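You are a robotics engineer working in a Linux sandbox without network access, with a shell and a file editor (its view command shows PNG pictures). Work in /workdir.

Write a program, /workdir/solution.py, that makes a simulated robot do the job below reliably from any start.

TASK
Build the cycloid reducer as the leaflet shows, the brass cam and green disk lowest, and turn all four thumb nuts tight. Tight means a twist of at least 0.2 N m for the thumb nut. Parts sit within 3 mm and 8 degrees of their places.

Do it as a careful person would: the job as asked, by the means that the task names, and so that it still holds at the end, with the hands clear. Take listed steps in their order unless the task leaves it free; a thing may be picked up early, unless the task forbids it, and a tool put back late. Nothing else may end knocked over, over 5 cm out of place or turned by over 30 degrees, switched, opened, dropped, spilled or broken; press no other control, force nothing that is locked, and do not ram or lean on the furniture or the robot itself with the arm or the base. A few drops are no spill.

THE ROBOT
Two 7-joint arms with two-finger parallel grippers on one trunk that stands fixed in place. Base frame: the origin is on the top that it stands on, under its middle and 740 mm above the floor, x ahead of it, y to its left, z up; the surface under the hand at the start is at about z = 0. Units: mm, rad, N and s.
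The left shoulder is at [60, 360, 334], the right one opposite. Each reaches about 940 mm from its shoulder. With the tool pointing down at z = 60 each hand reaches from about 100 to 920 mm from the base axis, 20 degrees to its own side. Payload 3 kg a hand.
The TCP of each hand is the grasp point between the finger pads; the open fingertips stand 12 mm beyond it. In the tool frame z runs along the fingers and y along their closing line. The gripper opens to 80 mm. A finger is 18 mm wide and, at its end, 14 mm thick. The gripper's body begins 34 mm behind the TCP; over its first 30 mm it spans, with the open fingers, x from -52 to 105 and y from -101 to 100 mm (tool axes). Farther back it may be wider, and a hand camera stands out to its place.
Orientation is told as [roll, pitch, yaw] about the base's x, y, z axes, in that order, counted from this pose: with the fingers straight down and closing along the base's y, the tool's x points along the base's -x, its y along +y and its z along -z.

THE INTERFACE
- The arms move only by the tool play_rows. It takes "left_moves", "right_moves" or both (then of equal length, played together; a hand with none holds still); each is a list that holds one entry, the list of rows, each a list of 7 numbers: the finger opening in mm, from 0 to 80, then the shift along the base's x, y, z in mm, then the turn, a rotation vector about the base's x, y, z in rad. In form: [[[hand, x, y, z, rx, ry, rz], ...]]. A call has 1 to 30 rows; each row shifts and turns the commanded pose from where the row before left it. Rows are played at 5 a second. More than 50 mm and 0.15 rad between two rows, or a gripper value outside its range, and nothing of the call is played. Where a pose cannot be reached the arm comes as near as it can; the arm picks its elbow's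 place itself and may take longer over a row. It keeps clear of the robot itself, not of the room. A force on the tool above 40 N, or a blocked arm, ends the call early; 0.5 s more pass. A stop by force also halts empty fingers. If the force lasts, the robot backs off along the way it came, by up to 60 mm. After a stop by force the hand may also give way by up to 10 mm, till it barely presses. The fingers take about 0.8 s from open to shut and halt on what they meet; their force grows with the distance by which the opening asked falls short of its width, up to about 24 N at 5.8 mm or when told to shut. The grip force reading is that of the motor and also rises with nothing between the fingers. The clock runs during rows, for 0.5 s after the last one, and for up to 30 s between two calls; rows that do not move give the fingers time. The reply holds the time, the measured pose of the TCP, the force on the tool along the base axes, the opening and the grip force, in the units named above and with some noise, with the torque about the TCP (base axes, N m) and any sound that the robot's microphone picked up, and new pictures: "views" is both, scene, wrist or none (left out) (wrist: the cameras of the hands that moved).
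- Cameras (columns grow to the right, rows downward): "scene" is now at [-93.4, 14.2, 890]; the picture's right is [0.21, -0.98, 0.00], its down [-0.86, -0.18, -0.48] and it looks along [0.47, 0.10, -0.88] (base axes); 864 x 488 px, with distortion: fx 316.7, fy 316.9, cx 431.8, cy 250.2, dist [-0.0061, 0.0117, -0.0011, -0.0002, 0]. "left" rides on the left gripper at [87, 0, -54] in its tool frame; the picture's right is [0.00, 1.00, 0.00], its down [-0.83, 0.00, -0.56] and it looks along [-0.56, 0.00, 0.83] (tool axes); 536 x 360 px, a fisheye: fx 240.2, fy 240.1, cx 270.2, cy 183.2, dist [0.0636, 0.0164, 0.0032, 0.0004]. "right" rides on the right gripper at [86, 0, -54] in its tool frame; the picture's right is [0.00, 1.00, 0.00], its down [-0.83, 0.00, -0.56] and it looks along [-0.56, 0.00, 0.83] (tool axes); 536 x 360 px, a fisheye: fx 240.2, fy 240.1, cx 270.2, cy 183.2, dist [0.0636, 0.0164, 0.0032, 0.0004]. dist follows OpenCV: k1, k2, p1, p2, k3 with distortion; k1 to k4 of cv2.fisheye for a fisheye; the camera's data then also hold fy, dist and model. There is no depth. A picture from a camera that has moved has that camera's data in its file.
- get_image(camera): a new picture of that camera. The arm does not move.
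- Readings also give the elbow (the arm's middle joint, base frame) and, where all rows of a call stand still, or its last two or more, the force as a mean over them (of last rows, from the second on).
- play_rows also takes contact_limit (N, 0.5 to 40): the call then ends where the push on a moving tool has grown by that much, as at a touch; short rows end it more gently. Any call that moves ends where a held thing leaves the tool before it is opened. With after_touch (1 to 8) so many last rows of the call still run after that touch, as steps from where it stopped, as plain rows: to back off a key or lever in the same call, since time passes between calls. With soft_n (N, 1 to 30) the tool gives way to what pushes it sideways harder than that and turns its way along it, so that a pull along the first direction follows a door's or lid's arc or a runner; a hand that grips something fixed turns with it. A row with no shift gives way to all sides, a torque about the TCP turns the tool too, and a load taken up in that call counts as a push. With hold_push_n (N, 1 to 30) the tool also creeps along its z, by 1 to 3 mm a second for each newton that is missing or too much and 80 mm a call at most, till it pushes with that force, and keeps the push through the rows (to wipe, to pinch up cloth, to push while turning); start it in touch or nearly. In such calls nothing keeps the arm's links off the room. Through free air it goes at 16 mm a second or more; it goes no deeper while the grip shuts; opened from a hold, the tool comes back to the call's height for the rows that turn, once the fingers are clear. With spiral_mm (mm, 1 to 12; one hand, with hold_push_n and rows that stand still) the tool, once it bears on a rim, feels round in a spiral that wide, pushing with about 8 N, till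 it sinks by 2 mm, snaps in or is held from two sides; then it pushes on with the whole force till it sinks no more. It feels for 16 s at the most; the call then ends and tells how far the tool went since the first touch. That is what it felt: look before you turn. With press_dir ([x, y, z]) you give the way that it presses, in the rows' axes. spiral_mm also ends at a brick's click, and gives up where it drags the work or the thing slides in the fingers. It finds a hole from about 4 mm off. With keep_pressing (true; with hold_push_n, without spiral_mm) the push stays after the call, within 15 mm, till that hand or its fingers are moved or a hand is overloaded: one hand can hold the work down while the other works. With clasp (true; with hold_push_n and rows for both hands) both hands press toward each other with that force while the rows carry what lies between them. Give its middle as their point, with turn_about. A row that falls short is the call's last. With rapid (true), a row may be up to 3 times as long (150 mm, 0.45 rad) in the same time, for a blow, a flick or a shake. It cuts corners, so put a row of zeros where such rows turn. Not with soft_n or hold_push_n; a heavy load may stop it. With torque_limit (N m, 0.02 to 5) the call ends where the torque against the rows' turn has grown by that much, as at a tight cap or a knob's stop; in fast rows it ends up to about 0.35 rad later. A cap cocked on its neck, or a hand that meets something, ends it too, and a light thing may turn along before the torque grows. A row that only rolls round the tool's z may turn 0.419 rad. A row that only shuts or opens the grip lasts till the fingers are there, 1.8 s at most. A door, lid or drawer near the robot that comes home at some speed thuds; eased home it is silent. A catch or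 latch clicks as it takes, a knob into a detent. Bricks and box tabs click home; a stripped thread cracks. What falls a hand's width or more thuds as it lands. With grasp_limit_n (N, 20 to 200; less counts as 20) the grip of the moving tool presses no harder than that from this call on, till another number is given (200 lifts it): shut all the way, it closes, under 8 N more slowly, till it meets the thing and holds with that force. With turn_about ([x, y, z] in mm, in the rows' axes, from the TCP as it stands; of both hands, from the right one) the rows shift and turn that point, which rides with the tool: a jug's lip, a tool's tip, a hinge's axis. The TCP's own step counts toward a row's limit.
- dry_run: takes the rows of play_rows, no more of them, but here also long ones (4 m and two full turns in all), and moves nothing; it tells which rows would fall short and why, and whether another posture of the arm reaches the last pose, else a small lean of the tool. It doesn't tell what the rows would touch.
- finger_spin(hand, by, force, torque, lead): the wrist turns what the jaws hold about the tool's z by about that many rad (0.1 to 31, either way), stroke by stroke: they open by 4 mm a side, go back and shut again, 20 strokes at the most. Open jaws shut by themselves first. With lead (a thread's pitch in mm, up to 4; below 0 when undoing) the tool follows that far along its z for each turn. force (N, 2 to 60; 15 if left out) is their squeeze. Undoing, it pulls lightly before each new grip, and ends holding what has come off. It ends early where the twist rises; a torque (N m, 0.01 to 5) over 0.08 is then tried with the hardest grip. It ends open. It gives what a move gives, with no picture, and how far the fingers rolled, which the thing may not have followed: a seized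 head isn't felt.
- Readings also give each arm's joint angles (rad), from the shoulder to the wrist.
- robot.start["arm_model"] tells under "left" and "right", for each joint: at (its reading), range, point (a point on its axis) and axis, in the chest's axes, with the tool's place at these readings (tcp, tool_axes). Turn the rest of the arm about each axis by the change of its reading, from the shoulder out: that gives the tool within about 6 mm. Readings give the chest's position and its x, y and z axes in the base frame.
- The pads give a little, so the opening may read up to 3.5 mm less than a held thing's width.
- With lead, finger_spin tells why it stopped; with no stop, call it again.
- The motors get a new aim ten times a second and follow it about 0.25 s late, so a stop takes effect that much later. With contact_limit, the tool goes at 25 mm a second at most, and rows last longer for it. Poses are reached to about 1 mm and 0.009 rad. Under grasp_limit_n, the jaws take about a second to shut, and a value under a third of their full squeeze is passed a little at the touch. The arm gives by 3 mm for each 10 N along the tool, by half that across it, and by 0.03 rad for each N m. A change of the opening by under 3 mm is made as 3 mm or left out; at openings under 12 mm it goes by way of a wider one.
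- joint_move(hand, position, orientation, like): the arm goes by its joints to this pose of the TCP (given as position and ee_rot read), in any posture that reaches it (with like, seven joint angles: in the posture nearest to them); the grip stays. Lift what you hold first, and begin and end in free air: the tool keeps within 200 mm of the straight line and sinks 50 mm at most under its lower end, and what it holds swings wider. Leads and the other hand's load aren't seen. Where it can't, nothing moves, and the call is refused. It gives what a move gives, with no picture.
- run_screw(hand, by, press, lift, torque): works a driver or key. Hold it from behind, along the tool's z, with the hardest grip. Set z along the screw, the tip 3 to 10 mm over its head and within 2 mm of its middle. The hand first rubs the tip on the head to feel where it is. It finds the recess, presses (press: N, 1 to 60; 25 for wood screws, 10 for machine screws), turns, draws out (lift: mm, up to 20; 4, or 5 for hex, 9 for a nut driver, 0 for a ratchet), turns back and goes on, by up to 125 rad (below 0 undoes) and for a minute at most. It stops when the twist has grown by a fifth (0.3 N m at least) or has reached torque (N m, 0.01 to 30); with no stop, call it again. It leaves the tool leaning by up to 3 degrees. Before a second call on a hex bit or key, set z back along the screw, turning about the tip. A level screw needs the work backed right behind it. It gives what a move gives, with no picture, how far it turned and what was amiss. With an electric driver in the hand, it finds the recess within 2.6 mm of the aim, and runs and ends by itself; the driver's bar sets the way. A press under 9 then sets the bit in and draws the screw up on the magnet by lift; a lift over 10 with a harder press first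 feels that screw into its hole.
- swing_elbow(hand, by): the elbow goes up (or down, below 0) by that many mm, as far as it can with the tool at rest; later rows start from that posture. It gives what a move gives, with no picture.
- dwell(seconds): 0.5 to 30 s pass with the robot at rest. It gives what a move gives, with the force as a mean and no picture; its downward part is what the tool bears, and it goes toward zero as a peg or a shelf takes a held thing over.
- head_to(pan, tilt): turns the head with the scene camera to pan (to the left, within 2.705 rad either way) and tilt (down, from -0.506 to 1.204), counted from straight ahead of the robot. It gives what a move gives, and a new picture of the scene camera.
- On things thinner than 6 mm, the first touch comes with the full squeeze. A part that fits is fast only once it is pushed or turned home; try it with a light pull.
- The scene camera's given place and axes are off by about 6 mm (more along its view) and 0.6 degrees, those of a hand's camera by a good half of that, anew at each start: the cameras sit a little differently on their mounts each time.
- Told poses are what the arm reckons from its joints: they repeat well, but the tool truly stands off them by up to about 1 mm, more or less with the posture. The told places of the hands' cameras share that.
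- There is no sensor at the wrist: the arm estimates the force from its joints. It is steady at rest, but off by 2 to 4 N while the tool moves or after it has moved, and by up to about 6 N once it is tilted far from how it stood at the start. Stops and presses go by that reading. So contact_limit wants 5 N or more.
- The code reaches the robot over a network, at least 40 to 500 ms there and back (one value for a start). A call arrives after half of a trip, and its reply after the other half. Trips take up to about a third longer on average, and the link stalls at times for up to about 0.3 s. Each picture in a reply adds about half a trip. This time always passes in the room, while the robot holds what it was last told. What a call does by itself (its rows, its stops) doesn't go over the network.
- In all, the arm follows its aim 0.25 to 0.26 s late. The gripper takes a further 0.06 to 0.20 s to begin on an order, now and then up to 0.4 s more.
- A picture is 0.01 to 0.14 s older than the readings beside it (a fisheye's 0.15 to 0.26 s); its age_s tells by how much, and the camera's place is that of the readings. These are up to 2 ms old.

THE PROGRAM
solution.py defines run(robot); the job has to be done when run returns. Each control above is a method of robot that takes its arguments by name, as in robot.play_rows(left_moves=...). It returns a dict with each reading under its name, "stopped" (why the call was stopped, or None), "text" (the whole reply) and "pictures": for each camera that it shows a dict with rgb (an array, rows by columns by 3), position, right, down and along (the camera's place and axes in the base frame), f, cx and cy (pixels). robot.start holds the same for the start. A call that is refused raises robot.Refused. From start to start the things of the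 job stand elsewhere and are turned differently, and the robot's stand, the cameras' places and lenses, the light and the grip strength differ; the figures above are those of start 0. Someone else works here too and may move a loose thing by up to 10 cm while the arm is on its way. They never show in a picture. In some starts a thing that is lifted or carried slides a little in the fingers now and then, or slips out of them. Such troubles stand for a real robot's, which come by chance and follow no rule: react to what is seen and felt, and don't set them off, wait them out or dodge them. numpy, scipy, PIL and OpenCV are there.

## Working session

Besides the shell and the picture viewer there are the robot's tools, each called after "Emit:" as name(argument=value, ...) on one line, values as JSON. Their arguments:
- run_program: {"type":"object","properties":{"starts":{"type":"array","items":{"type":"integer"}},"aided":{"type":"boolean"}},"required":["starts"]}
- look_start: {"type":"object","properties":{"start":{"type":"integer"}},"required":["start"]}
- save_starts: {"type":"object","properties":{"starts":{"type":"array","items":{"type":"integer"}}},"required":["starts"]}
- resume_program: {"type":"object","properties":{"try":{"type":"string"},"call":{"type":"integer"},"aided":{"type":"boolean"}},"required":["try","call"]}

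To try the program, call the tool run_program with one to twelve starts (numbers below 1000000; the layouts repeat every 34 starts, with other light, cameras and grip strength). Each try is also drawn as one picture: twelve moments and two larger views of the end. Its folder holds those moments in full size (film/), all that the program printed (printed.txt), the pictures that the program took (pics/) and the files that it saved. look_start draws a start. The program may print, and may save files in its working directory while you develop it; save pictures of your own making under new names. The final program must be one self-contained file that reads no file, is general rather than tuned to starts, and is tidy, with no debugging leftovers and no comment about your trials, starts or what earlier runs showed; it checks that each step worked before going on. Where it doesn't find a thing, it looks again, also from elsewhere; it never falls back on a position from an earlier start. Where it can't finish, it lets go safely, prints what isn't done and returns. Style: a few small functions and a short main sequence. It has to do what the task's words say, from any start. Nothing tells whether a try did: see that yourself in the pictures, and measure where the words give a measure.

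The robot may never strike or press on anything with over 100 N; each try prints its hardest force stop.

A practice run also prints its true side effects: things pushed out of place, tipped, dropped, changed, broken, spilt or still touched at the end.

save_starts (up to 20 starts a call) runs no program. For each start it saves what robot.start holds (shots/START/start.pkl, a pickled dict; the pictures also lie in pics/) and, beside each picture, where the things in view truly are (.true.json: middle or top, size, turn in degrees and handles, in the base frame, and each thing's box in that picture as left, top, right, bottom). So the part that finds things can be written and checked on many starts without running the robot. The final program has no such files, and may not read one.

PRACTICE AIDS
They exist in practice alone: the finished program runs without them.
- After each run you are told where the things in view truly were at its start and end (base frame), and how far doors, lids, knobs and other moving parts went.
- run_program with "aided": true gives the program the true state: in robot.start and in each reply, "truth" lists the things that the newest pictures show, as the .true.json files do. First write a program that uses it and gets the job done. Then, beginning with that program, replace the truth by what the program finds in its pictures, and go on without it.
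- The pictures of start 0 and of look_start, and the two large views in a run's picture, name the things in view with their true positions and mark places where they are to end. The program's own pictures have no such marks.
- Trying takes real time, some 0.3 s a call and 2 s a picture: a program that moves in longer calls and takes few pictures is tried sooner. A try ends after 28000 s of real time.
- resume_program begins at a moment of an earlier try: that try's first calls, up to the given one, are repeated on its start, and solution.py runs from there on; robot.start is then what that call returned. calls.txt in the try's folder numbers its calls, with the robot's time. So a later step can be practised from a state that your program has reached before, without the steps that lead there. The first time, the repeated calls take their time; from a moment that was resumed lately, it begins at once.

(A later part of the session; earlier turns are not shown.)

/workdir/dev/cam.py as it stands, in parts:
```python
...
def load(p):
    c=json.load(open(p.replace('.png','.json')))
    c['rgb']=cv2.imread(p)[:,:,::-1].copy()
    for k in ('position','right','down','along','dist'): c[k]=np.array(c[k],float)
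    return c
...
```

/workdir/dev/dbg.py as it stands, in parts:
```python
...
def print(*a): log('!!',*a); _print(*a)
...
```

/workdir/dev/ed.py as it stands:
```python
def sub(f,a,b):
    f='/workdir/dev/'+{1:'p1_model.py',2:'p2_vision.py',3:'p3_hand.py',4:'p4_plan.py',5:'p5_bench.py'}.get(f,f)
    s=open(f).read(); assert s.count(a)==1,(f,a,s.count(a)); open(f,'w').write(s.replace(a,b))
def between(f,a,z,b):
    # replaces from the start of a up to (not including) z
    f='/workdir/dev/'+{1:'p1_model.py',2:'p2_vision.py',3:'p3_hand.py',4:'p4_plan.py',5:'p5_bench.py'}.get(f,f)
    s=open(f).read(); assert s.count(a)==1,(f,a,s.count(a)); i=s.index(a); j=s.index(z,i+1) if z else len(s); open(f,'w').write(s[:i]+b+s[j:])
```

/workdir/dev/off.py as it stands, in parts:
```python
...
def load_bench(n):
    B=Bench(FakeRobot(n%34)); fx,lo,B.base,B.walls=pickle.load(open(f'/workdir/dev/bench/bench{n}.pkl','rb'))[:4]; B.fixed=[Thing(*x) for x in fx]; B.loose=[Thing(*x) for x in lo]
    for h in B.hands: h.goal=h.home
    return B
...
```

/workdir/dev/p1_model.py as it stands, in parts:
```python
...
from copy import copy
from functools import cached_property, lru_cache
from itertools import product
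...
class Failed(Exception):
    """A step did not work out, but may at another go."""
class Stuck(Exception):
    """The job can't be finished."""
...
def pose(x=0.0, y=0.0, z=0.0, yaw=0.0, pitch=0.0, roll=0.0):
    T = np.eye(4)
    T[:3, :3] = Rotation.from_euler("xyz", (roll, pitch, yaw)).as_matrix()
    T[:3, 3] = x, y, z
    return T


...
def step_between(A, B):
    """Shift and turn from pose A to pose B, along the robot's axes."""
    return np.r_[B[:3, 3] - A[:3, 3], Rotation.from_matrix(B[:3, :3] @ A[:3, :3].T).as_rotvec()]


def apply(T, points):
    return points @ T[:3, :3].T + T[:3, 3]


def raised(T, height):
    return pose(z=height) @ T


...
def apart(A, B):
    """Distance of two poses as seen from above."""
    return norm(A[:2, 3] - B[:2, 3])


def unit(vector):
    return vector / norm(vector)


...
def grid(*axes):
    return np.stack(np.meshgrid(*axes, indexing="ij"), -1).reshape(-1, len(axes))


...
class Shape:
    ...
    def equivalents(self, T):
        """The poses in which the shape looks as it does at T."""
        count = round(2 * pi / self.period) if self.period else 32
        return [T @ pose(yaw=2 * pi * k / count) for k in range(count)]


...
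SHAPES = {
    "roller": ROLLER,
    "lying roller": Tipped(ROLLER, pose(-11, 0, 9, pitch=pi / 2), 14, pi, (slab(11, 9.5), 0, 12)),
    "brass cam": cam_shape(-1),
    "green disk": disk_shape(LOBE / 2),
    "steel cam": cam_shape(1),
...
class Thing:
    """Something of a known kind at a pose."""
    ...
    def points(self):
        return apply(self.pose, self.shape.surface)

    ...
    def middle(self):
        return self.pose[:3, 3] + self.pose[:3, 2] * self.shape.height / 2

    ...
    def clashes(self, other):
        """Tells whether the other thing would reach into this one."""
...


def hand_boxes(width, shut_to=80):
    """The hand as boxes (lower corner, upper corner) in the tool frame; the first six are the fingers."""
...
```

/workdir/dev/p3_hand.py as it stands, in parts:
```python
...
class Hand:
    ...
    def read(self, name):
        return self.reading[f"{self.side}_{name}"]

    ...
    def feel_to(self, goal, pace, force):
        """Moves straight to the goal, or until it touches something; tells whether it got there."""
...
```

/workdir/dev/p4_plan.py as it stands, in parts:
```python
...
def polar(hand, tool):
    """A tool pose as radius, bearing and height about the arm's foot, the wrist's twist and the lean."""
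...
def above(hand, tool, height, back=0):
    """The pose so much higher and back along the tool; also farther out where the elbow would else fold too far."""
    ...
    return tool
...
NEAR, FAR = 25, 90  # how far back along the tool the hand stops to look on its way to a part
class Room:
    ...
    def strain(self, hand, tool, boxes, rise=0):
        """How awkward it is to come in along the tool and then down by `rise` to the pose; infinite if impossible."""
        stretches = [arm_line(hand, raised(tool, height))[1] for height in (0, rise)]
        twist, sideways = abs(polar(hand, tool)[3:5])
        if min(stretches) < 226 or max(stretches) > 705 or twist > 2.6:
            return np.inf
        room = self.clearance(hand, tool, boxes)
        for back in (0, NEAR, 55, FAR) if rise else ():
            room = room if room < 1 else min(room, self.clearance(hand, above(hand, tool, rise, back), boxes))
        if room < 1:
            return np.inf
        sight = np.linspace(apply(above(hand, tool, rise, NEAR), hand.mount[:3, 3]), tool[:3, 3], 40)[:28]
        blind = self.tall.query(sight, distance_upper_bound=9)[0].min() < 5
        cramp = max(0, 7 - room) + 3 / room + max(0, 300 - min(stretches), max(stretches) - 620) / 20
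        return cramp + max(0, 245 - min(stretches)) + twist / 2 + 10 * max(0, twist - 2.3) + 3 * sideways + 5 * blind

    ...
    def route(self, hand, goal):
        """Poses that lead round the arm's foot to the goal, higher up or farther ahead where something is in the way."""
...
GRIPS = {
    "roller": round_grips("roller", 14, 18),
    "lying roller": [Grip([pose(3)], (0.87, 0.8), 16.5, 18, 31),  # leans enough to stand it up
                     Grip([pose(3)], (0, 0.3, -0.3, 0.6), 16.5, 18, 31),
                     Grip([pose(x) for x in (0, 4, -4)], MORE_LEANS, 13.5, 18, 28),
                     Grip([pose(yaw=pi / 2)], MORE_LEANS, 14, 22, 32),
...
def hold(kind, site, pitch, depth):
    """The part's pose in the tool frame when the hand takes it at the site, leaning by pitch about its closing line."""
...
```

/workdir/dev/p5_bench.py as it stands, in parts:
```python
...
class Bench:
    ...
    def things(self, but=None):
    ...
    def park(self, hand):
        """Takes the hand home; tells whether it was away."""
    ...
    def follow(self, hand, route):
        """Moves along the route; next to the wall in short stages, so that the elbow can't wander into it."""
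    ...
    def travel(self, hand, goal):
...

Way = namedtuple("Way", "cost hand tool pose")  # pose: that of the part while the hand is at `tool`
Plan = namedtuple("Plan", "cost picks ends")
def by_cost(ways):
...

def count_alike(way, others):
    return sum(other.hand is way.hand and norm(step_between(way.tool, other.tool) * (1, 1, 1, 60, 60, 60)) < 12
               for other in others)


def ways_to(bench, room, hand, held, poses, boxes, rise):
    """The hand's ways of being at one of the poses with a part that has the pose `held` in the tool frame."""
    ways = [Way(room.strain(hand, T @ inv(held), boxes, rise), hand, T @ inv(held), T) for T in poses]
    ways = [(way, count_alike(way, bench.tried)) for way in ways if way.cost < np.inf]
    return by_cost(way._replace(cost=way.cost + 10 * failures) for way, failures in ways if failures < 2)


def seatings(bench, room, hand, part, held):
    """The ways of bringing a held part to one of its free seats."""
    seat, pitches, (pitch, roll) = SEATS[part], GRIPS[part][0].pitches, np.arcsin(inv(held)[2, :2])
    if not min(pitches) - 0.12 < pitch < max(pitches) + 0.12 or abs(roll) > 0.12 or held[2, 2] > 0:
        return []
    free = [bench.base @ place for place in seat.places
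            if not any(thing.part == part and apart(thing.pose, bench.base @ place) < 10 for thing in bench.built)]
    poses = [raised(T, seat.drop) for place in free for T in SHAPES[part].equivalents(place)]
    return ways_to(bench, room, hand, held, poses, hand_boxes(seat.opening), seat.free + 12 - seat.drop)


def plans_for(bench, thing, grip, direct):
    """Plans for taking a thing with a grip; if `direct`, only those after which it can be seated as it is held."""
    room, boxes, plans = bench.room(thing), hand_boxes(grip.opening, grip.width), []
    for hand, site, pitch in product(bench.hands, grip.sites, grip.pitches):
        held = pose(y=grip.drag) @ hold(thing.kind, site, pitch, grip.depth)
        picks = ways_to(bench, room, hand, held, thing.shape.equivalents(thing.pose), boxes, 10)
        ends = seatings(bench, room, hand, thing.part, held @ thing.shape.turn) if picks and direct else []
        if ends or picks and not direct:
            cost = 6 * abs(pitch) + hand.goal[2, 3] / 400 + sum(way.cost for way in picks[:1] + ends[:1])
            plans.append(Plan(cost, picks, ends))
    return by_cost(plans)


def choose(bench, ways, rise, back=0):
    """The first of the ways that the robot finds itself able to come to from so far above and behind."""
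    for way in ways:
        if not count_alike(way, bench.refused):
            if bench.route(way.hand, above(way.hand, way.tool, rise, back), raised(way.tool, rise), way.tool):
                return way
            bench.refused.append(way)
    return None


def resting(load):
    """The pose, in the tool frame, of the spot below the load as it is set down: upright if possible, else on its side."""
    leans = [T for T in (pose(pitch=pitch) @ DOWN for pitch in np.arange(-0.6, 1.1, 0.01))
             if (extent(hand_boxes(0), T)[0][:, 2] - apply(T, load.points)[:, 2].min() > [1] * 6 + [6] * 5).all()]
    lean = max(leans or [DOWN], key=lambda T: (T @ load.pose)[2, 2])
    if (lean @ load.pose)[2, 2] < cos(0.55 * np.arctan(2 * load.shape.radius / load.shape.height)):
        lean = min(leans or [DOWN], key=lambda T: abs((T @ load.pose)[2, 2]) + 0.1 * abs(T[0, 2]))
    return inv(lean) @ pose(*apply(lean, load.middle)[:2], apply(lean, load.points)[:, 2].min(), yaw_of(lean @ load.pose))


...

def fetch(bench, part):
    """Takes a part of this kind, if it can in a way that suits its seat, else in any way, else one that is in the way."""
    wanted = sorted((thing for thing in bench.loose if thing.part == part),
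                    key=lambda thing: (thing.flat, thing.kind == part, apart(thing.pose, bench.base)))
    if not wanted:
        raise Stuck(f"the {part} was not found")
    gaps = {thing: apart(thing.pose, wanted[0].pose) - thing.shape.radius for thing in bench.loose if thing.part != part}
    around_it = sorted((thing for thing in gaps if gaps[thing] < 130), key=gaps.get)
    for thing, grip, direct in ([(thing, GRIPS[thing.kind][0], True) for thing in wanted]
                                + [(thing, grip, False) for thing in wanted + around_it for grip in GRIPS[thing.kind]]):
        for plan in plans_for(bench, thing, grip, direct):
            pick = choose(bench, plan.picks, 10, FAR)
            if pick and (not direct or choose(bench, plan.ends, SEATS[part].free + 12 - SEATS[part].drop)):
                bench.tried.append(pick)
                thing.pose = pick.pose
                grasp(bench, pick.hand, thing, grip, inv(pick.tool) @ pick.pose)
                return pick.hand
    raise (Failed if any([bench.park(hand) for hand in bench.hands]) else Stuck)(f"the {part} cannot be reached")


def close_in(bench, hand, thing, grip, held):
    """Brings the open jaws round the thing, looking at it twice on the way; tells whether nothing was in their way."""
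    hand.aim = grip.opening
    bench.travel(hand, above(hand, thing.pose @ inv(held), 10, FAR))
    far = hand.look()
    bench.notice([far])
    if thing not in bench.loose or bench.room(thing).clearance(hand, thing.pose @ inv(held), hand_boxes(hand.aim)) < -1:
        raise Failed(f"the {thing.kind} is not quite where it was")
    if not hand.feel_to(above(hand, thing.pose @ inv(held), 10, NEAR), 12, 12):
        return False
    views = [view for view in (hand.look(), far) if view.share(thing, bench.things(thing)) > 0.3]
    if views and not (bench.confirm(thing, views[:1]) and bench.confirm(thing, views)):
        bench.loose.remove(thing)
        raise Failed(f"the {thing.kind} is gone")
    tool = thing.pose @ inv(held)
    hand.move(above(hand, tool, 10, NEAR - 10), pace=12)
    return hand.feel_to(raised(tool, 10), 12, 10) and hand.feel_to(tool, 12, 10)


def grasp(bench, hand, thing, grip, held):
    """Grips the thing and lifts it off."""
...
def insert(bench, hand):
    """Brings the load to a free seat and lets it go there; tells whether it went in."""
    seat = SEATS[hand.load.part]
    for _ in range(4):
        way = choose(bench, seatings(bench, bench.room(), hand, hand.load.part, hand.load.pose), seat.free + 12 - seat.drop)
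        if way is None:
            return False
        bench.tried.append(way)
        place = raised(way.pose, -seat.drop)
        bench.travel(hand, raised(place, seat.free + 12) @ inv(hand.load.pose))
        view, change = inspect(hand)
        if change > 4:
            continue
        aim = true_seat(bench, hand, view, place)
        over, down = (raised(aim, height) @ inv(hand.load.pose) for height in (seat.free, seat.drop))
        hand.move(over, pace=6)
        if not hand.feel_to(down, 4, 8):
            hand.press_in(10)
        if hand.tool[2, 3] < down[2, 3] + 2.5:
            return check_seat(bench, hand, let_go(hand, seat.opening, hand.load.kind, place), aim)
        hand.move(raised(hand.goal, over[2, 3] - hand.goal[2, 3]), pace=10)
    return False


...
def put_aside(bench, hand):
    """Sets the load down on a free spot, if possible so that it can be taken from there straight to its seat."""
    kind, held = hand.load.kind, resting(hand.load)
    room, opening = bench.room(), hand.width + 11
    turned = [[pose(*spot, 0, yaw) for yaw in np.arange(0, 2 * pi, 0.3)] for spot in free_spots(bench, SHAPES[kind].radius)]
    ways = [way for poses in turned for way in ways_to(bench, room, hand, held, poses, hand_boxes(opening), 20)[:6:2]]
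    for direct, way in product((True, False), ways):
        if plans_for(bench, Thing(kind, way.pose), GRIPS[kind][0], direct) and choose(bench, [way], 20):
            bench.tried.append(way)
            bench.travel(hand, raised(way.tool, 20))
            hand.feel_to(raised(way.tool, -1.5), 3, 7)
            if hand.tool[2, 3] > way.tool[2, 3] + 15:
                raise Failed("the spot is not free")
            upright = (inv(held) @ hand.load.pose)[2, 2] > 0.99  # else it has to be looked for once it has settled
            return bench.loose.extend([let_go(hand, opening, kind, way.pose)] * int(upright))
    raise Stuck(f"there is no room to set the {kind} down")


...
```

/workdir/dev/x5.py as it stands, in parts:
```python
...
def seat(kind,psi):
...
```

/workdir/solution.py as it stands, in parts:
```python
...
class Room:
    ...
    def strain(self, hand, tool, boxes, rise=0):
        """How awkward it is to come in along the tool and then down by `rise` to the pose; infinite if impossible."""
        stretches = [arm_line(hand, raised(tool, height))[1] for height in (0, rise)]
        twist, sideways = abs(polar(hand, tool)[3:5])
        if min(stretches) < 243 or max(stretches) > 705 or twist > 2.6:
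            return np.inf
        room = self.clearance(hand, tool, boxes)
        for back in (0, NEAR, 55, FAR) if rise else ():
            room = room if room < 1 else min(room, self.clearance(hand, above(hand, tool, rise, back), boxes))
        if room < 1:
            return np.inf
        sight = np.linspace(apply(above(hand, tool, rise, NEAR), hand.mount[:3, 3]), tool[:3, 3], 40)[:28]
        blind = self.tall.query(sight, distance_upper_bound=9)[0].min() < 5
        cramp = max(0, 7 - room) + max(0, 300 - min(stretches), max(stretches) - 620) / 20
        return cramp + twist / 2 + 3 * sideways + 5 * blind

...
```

```bash
cd /workdir/dev; python3 - <<'E'
from ed import *
sub(4,'if min(stretches) < 226 or','if min(stretches) < 243 or')
sub(4,'''        return cramp + max(0, 245 - min(stretches)) + twist / 2''','''        return cramp + twist / 2''')
between(5,'def plans_for(','def choose(','''def plans_for(bench, thing, grip, purpose=None):
    """Plans for taking a thing with a grip; only those for which purpose(room, hand, held) gives ways to go on, if given."""
    room, boxes, plans = bench.room(thing), hand_boxes(grip.opening, grip.width), []
    for hand, site, pitch in product(bench.hands, grip.sites, grip.pitches):
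        held = pose(y=grip.drag) @ hold(thing.kind, site, pitch, grip.depth)
        picks = ways_to(bench, room, hand, held, thing.shape.equivalents(thing.pose), boxes, 10)
        ends = purpose(room, hand, held @ thing.shape.turn) if picks and purpose else []
        if ends or picks and not purpose:
            cost = 6 * abs(pitch) + hand.goal[2, 3] / 400 + sum(way.cost for way in picks[:1] + ends[:1])
            plans.append(Plan(cost, picks, ends))
    return by_cost(plans)


''')
between(5,'def choose(','def resting(','''def choose(bench, ways):
    """The first of the ways that the robot finds itself able to follow."""
    for way in ways:
        if not count_alike(way, bench.refused):
            if bench.route(way.hand, *way.path):
                return way
            bench.refused.append(way)
    return None


def sweeps(bench, thing, cover):
    """Paths of the cover on which one of its long arms would rake the thing to a roomier place, each with a cost."""
    others = [other for other in bench.things(thing) if other is not cover]
    tree, found = cKDTree(np.vstack([other.points for other in others])), []

    def roominess(shift):
        spot = thing.middle + shift
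        return min(190, *(norm(spot[:2] - hand.shoulder) for hand in bench.hands)) + min(30, tree.query(spot)[0])

    for yaw, length in product(np.arange(0, 2 * pi, 0.15), (50, 80, 110)):
        frame = pose(*thing.middle[:2], thing.points[:, 2].min() + 3, yaw)
        shift, behind = length * frame[:3, 1], apply(inv(frame), thing.points)[:, 1].min() - 13
        if roominess(shift) > roominess(0) + 8 and not any(other.clashes(Thing(thing.kind, pose(*share * shift) @ thing.pose))
                                                           for other in others for share in np.linspace(0.2, 1, 5)):
            for side, tilt in product((0, pi), (0.05, 0.2, 0.35)):
                start = frame @ pose(y=behind, yaw=side) @ pose(14, pitch=tilt) @ pose(-88.8, yaw=pi / 4)
                away, end = pose(*unit(start[:3, 3] - thing.middle) * (40, 40, 0) + (0, 0, 70)), pose(*shift) @ start
                path = [away @ start, raised(start, 30), start, end, raised(end, 30), away @ end]
                if all(tree.query(apply(A, cover.shape.surface) + share * (B - A)[:3, 3])[0].min() > 4.5
                       for A, B in zip(path, path[1:]) for share in np.linspace(0, 1, 6)):
                    found.append((3 * tilt - roominess(shift) / 5, path))
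    return sorted(found, key=lambda sweep: sweep[0])[:60]


def rakings(bench, paths, room, hand, held):
    """The ways of taking the held cover along one of the paths."""
    ways = []
    for (cost, path), turn in product(paths, SHAPES["cover"].equivalents(np.eye(4))):
        tools = [T @ turn @ inv(held) for T in path]
        ways.append(Way(cost + sum(room.strain(hand, tool, hand_boxes(17)) for tool in tools[2:4]), hand, tools, path[2]))
    return untried(bench, ways)


''')
between(5,'Way = namedtuple','Plan = ','''Way = namedtuple("Way", "cost hand path pose")  # path: the poses of the tool; pose: that of the part at its end
''')
between(5,'def count_alike(','def seatings(','''def count_alike(way, others):
    return sum(other.hand is way.hand and norm(step_between(way.path[-1], other.path[-1]) * (1, 1, 1, 60, 60, 60)) < 12
               for other in others)


def untried(bench, ways):
    """The possible ways by their cost, which grows if they were tried before."""
    ways = [(way, count_alike(way, bench.tried)) for way in ways if way.cost < np.inf]
    return by_cost(way._replace(cost=way.cost + 10 * goes) for way, goes in ways if goes < 2)


def ways_to(bench, room, hand, held, poses, boxes, rise, back=0):
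    """The hand's ways of coming from above and behind to one of the poses of a part that is `held` in the tool frame."""
    costs = [(room.strain(hand, T @ inv(held), boxes, rise), T @ inv(held), T) for T in poses]
    return untried(bench, [Way(cost, hand, [above(hand, tool, rise, back), raised(tool, rise), tool], T)
                           for cost, tool, T in costs if cost < np.inf])


''')
sub(5,'thing.shape.equivalents(thing.pose), boxes, 10)','thing.shape.equivalents(thing.pose), boxes, 10, FAR)')
sub(5,'def seatings(bench, room, hand, part, held):','def seatings(bench, part, room, hand, held):')
between(5,'def fetch(','def close_in(','''def take(bench, thing, grip, purpose=None):
    """Takes the thing with the grip if there is a plan for it; gives the hand that did."""
    for plan in plans_for(bench, thing, grip, purpose):
        pick = choose(bench, plan.picks)
        if pick and (not purpose or choose(bench, plan.ends)):
            bench.tried.append(pick)
            thing.pose = pick.pose
            grasp(bench, pick.hand, thing, grip, inv(pick.path[-1]) @ pick.pose)
            return pick.hand
    return None


def fetch(bench, part):
    """Takes a part of this kind, if it can in a way that suits its seat, else in any way, else one that is in the way."""
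    wanted = sorted((thing for thing in bench.loose if thing.part == part),
                    key=lambda thing: (thing.flat, thing.kind == part, apart(thing.pose, bench.base)))
    if not wanted:
        raise Stuck(f"the {part} was not found")
    gaps = {thing: apart(thing.pose, wanted[0].pose) - thing.shape.radius for thing in bench.loose if thing.part != part}
    around_it = sorted((thing for thing in gaps if gaps[thing] < 130), key=gaps.get)
    for thing, grip, purpose in ([(thing, GRIPS[thing.kind][0], partial(seatings, bench, part)) for thing in wanted]
                                 + [(thing, grip, None) for thing in wanted + around_it for grip in GRIPS[thing.kind]]):
        if hand := take(bench, thing, grip, purpose):
            return hand
    if any([bench.park(hand) for hand in bench.hands]):
        raise Failed(f"the {part} cannot be reached from here")
    for thing, cover in product(wanted, [thing for thing in bench.loose if thing.part == "cover" != part]):
        if hand := rake(bench, thing, cover):
            return hand
    raise Stuck(f"the {part} cannot be reached")


def rake(bench, thing, cover):
    """Rakes a thing out of a corner with the cover if there is a plan for it; gives the hand that holds the cover."""
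    purpose = partial(rakings, bench, sweeps(bench, thing, cover))
    hand = take(bench, cover, GRIPS["cover"][0], purpose)
    if way := hand and choose(bench, purpose(bench.room(), hand, hand.load.pose)):
        bench.tried.append(way)
        bench.travel(hand, way.path[0])
        for tool in way.path[1:]:
            hand.feel_to(tool, 8, 10)
        bench.loose.remove(thing)
        bench.last_seen = thing.middle + step_between(*way.path[2:4])[:3]
    return hand


''')
sub(1,'cached_property, lru_cache','cached_property, lru_cache, partial')
sub(5,'''choose(bench, seatings(bench, bench.room(), hand, hand.load.part, hand.load.pose), seat.free + 12 - seat.drop)''','''choose(bench, seatings(bench, hand.load.part, bench.room(), hand, hand.load.pose))''')
between(5,'    for direct, way in product((True, False), ways):','                raise Failed("the spot is not free")','''    for purpose, way in product((partial(seatings, bench, kind), None), ways):
        if plans_for(bench, Thing(kind, way.pose), GRIPS[kind][0], purpose) and choose(bench, [way]):
            bench.tried.append(way)
            bench.travel(hand, way.path[1])
            hand.feel_to(raised(way.path[2], -1.5), 3, 7)
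            if hand.tool[2, 3] > way.path[2][2, 3] + 15:
''')
sub(5,'''        bench.loose.remove(thing)
        bench.last_seen = thing.middle + step_between(*way.path[2:4])[:3]
''','''        thing.pose = pose(*step_between(*way.path[2:4])[:3]) @ thing.pose
''')
E
cat t_map.py; cat > t_rake.py <<'E'
from off import *
ims=[]
for a in sys.argv[1:]:
    n,x,y=map(int,a.split(',')); B=load_bench(n); th=min(B.loose,key=lambda t:norm(t.pose[:2,3]-(x,y))); cv=[t for t in B.loose if t.kind=='cover'][0]
    B.loose=[t for t in B.loose if t is th or t is cv or (t.part!='roller' and (apart(t.pose,th.pose)-t.shape.radius>130 or norm(t.pose[:2,3]-(60,-360))<155))]
    t=time.time(); S=sweeps(B,th,cv); print(n,th.kind,len(S),[round(s[0],1) for s in S[::8]],round(time.time()-t)); t=time.time()
    P=plans_for(B,cv,GRIPS['cover'][0],partial(rakings,B,S)); print(len(P),round(time.time()-t))
    im=np.full((450,400,3),255,np.uint8)
    def dots(P,c):
        for p in P: cv2.circle(im,(int(p[0]),int(-p[1]-100)),0,c,-1)
    dots(B.room(cv).points,(120,120,120))
    for p in P[:4]:
        w=p.ends[0]; print('  ',round(p.cost,1),w.hand.side,len(p.ends),w.path[2][:3,3],w.path[3][:3,3],polar(w.hand,w.path[2]),'tilt',np.arccos(w.pose[2,2]).round(2))
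    if P:
        w=P[0].ends[0]; s=step_between(*w.path[2:4])[:3]; dots(apply(w.pose,cv.shape.surface),(0,0,255)); dots(th.points+s,(0,160,0)); dots(apply(w.path[2],grid(np.arange(-21,22,6),np.arange(-103,104,6),[-34])),(255,0,0))
    elif S: dots(apply(S[0][1][2],cv.shape.surface),(0,0,255))
    ims.append(im)
cv2.imwrite('/workdir/pics/a.png',np.hstack(ims))
E
python3 t_rake.py 2,169,-318 13,165,-401 18,141,-232 18,174,-298
```

```text
from off import *
# top view map of a layout's bench: t_map.py N x0 x1 y0 y1
def draw(B,box,k=3,extra=()):
    x0,x1,y0,y1=box; im=np.full((int((x1-x0)*k),int((y1-y0)*k),3),255,'uint8')
    uv=lambda P:np.c_[(y1-P[:,1])*k,(x1-P[:,0])*k].astype(int)
    for t in B.things()+[Thing('leeway',pose(*h.shoulder)) for h in B.hands]:
        P=t.points; P=P[np.argsort(P[:,2])]
        for u,z in zip(uv(P),P[:,2]): cv2.circle(im,tuple(u),1,(0,0,255) if z>60 else (0,140,0) if z>12 else (200,120,0),-1)
        cv2.putText(im,t.kind,tuple(uv(t.pose[None,:3,3])[0]),0,.4,(0,0,0))
    for T,w in extra:
        for b in hand_boxes(w):
            P=apply(T,grid(*b.T)); cv2.polylines(im,[cv2.convexHull(uv(P).astype('int32'))],True,(160,0,160))
    return im
if __name__=='__main__':
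    ims=[]
    for a in sys.argv[1:]:
        n,x,y=map(int,a.split(',')); ims.append(draw(load_bench(n),(x-170,x+170,y-170,y+170),1.3))
    cv2.imwrite('/workdir/pics/a.png',np.hstack(ims))
2 roller 14 [-43.4, np.float64(-37.4)] 6
5 4
   -32.3 left 2 [ 257.09 -378.39   40.72] [ 290.55 -341.23   40.72] [764.11  -1.31  40.72  -0.99   0.11  -0.17] tilt 0.2
   -29.7 left 2 [ 252.38 -373.21   60.17] [ 285.84 -336.05   60.17] [757.9   -1.31  60.17  -1.02  -0.05  -0.24] tilt 0.35
   -27.8 left 1 [ 257.79 -378.08   42.68] [ 291.25 -340.93   42.68] [764.    -1.31  42.68   2.13  -0.14  -0.11] tilt 0.2
   -24.3 left 2 [ 251.84 -373.     61.04] [ 285.31 -335.85   61.04] [757.57  -1.31  61.04   2.09  -0.3   -0.18] tilt 0.35
13 lying roller 18 [np.float64(-37.7), np.float64(-31.7), np.float64(-29.0)] 3
3 3
   -23.7 left 10 [ 271.16 -354.65   60.21] [ 259.87 -433.84   60.21] [745.24  -1.28  60.21  -0.46   0.08  -0.23] tilt 0.35
   -17.1 left 5 [ 260.26 -429.76   60.21] [ 293.85 -357.15   60.21] [814.8   -1.32  60.21   2.43   0.02  -0.24] tilt 0.35
   -13.7 left 5 [ 275.88 -372.51   61.07] [ 252.88 -449.13   61.07] [763.71  -1.28  61.07   2.5   -0.2   -0.28] tilt 0.35
18 roller 4 [-41.6] 3
4 1
   -28.0 left 1 [  82.61 -137.     24.31] [ 121.25 -105.26   24.31] [497.51  -1.53  24.31   0.65  -0.06  -0.21] tilt 0.05
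   -27.5 right 1 [  82.61 -137.32   25.29] [ 121.25 -105.59   25.29] [223.82   1.47  25.29  -0.77   0.03   0.46] tilt 0.05
   -22.8 left 1 [  82.61 -137.32   25.29] [ 121.25 -105.59   25.29] [497.84  -1.53  25.29  -2.49  -0.1   -0.46] tilt 0.05
   -21.4 left 1 [  82.61 -137.     24.31] [ 121.25 -105.26   24.31] [497.51  -1.53  24.31  -2.5   -0.06  -0.21] tilt 0.05
18 bearing 0 [] 0
0 0
```

View /workdir/pics/a.png

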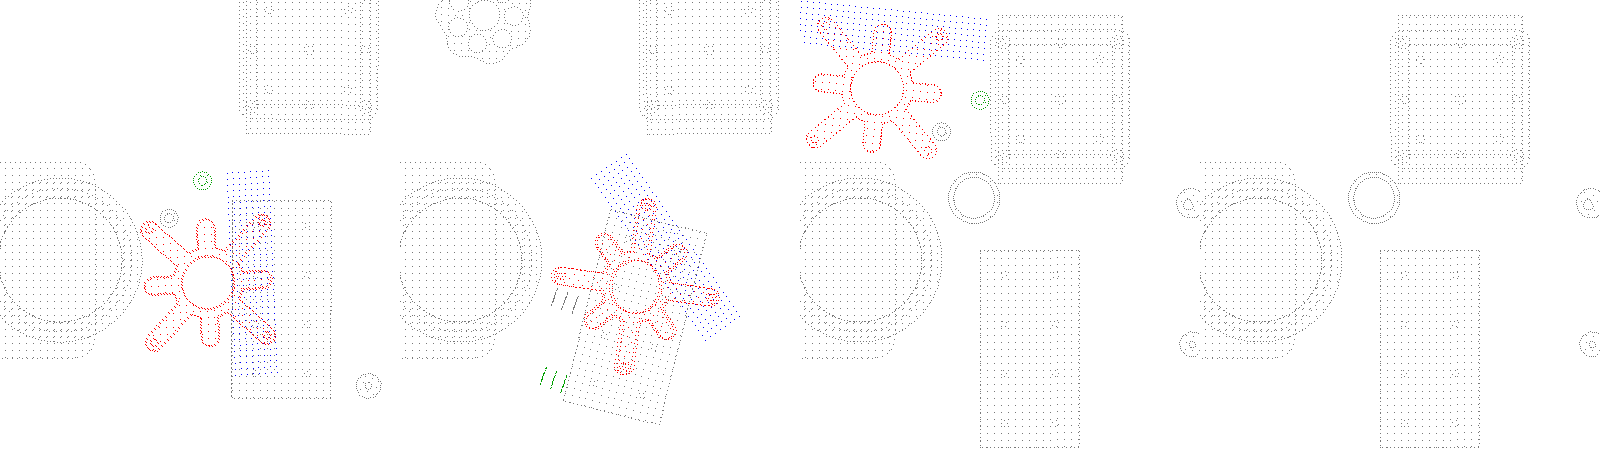

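```bash
cd /workdir/dev; cat > t_x.py <<'E'
from off import *
def setup(n,x,y):
    B=load_bench(n); th=min(B.loose,key=lambda t:norm(t.pose[:2,3]-(x,y))); cv=[t for t in B.loose if t.kind=='cover'][0]
    B.loose=[t for t in B.loose if t is th or t is cv or (t.part!='roller' and (apart(t.pose,th.pose)-t.shape.radius>130 or norm(t.pose[:2,3]-(60,-360))<155))]
    return B,th,cv
for n,x,y,places in ((2,169,-318,[(202,-280)]),(13,165,-401,[(153,-478),(150,-505),(190,-325)]),(18,141,-232,[(178,-201),(165,-195)]),(18,174,-298,[(200,-322),(215,-320),(190,-315)])):
    B,th,cv=setup(n,x,y)
    for p in places:
        th.pose[:2,3]=p; print(n,th.kind,p)
        for i,g in enumerate(GRIPS[th.kind][:4]):
            P=plans_for(B,th,g); W=[w for p in P for w in p.picks]
            if W: print('  ',i,Counter(w.hand.side for w in W),[(round(p.cost,1),p.picks[0].hand.side[0],polar(p.picks[0].hand,p.picks[0].path[-1])[3:],round(norm((p.picks[0].path[-1]@pose(z=-207))[:2,3]-(60,-360)))) for p in P[:2]])
E
python3 t_x.py; python3 - <<'E'
import sys; sys.path.insert(0,'/workdir/dev')
s=open('/workdir/dev/t_rake.py').read()
s=s.replace("ims=[]","""ims=[]
src=open('/workdir/dev/p5_bench.py').read(); src=src[src.index('def sweeps('):src.index('def rakings(')]
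exec(src.replace('(0.05, 0.2, 0.35))','(0.6,0.8,1.0,1.2,1.4),(behind,-8))').replace('side, tilt in','side, tilt, behind in').replace('(50, 80, 110)','(30,50)').replace('pose(14, pitch','pose(4, pitch').replace('[:60]','[:200]').replace('(40, 40, 0) + (0, 0, 70)','(0, 0, 0) + (0, 0, 70)'))
""",1)
open('/workdir/dev/t_rake2.py','w').write(s)
E
python3 t_rake2.py 18,174,-298
```

```text
2 roller (202, -280)
   0 Counter({'left': 4}) [(np.float64(2.0), 'l', array([-0.81, -0.  , -0.  ]), 163), (np.float64(4.3), 'l', array([-0.81, -0.25,  0.01]), 213)]
   1 Counter({'left': 102}) [(np.float64(1.9), 'l', array([-0.8, -0. , -0. ]), 158), (np.float64(2.0), 'l', array([-0.7, -0. , -0. ]), 158)]
   2 Counter({'left': 100}) [(np.float64(1.9), 'l', array([ 0.31, -0.  , -0.  ]), 148), (np.float64(1.9), 'l', array([ 0.31, -0.  , -0.  ]), 146)]
   3 Counter({'left': 143}) [(np.float64(2.1), 'l', array([-0.89, -0.  , -0.  ]), 151), (np.float64(2.1), 'l', array([-0.9, -0. , -0. ]), 154)]
13 lying roller (153, -478)
   0 Counter({'right': 1}) [(np.float64(15.3), 'r', array([-0.25, -0.41,  0.69]), 292)]
   2 Counter({'right': 3}) [(np.float64(14.8), 'r', array([-0.25, -0.43,  0.72]), 299), (np.float64(15.1), 'r', array([-0.23, -0.44,  0.72]), 295)]
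13 lying roller (150, -505)
   2 Counter({'right': 5}) [(np.float64(12.4), 'r', array([-0.12, -0.44,  0.57]), 292), (np.float64(14.6), 'r', array([-0.12, -0.52,  0.66]), 309)]
   3 Counter({'right': 1}) [(np.float64(14.8), 'r', array([-1.67,  0.65,  0.53]), 295)]
13 lying roller (190, -325)
   1 Counter({'left': 1}) [(np.float64(6.5), 'l', array([-1.31, -0.26,  0.15]), 186)]
   2 Counter({'left': 13, 'right': 1}) [(np.float64(5.4), 'l', array([-1.32, -0.1 ,  0.06]), 156), (np.float64(5.6), 'l', array([-1.31, -0.21,  0.12]), 175)]
18 roller (178, -201)
   2 Counter({'left': 5}) [(np.float64(13.1), 'l', array([-1.  ,  0.23, -0.05]), 197), (np.float64(15.6), 'l', array([-1.01,  0.35, -0.08]), 192)]
18 roller (165, -195)
   1 Counter({'left': 1}) [(np.float64(16.0), 'l', array([-1.25,  0.21, -0.11]), 188)]
   2 Counter({'left': 2, 'right': 1}) [(np.float64(17.5), 'l', array([-1.09,  0.23, -0.07]), 206), (np.float64(17.7), 'l', array([-1.39,  0.3 , -0.2 ]), 224)]
18 bearing (200, -322)
18 bearing (215, -320)
18 bearing (190, -315)
18 bearing 64 [np.float64(-34.4), np.float64(-33.3), np.float64(-32.7), np.float64(-31.4), np.float64(-31.3), np.float64(-30.6), np.float64(-30.1), np.float64(-29.9)] 5
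5 10
   -28.1 right 6 [ 169.95 -372.6   128.24] [ 169.95 -322.6   128.24] [110.67  -0.11 128.24   0.11  -0.16   1.39] tilt 1.4
   -25.4 right 18 [ 182.96 -372.82  129.23] [ 175.49 -323.38  129.23] [123.63  -0.1  129.23   0.11  -0.08   1.22] tilt 1.4
   -15.0 left 9 [ 186.07 -334.9   125.59] [ 229.65 -359.42  125.59] [706.25  -1.39 125.59   0.66  -0.81  -0.36] tilt 1.2
   -12.1 left 2 [ 179.95 -337.18  125.42] [ 203.6  -355.63  125.42] [707.42  -1.4  125.42  -2.52  -0.89  -0.52] tilt 1.2
```

```bash
cd /workdir; wc -l dev/p*.py; cat dev/build.sh
```

```text
  327 dev/p1_model.py
  274 dev/p2_vision.py
  168 dev/p3_hand.py
  185 dev/p4_plan.py
  585 dev/p5_bench.py
   18 dev/pads.py
   13 dev/pk.py
   10 dev/plot.py
 1580 total
#!/bin/bash
# usage: dev/build.sh [extra files]  -> solution.py
cd /workdir; cat dev/p[0-9]_*.py "$@" > solution.py; python3 -m py_compile solution.py
```

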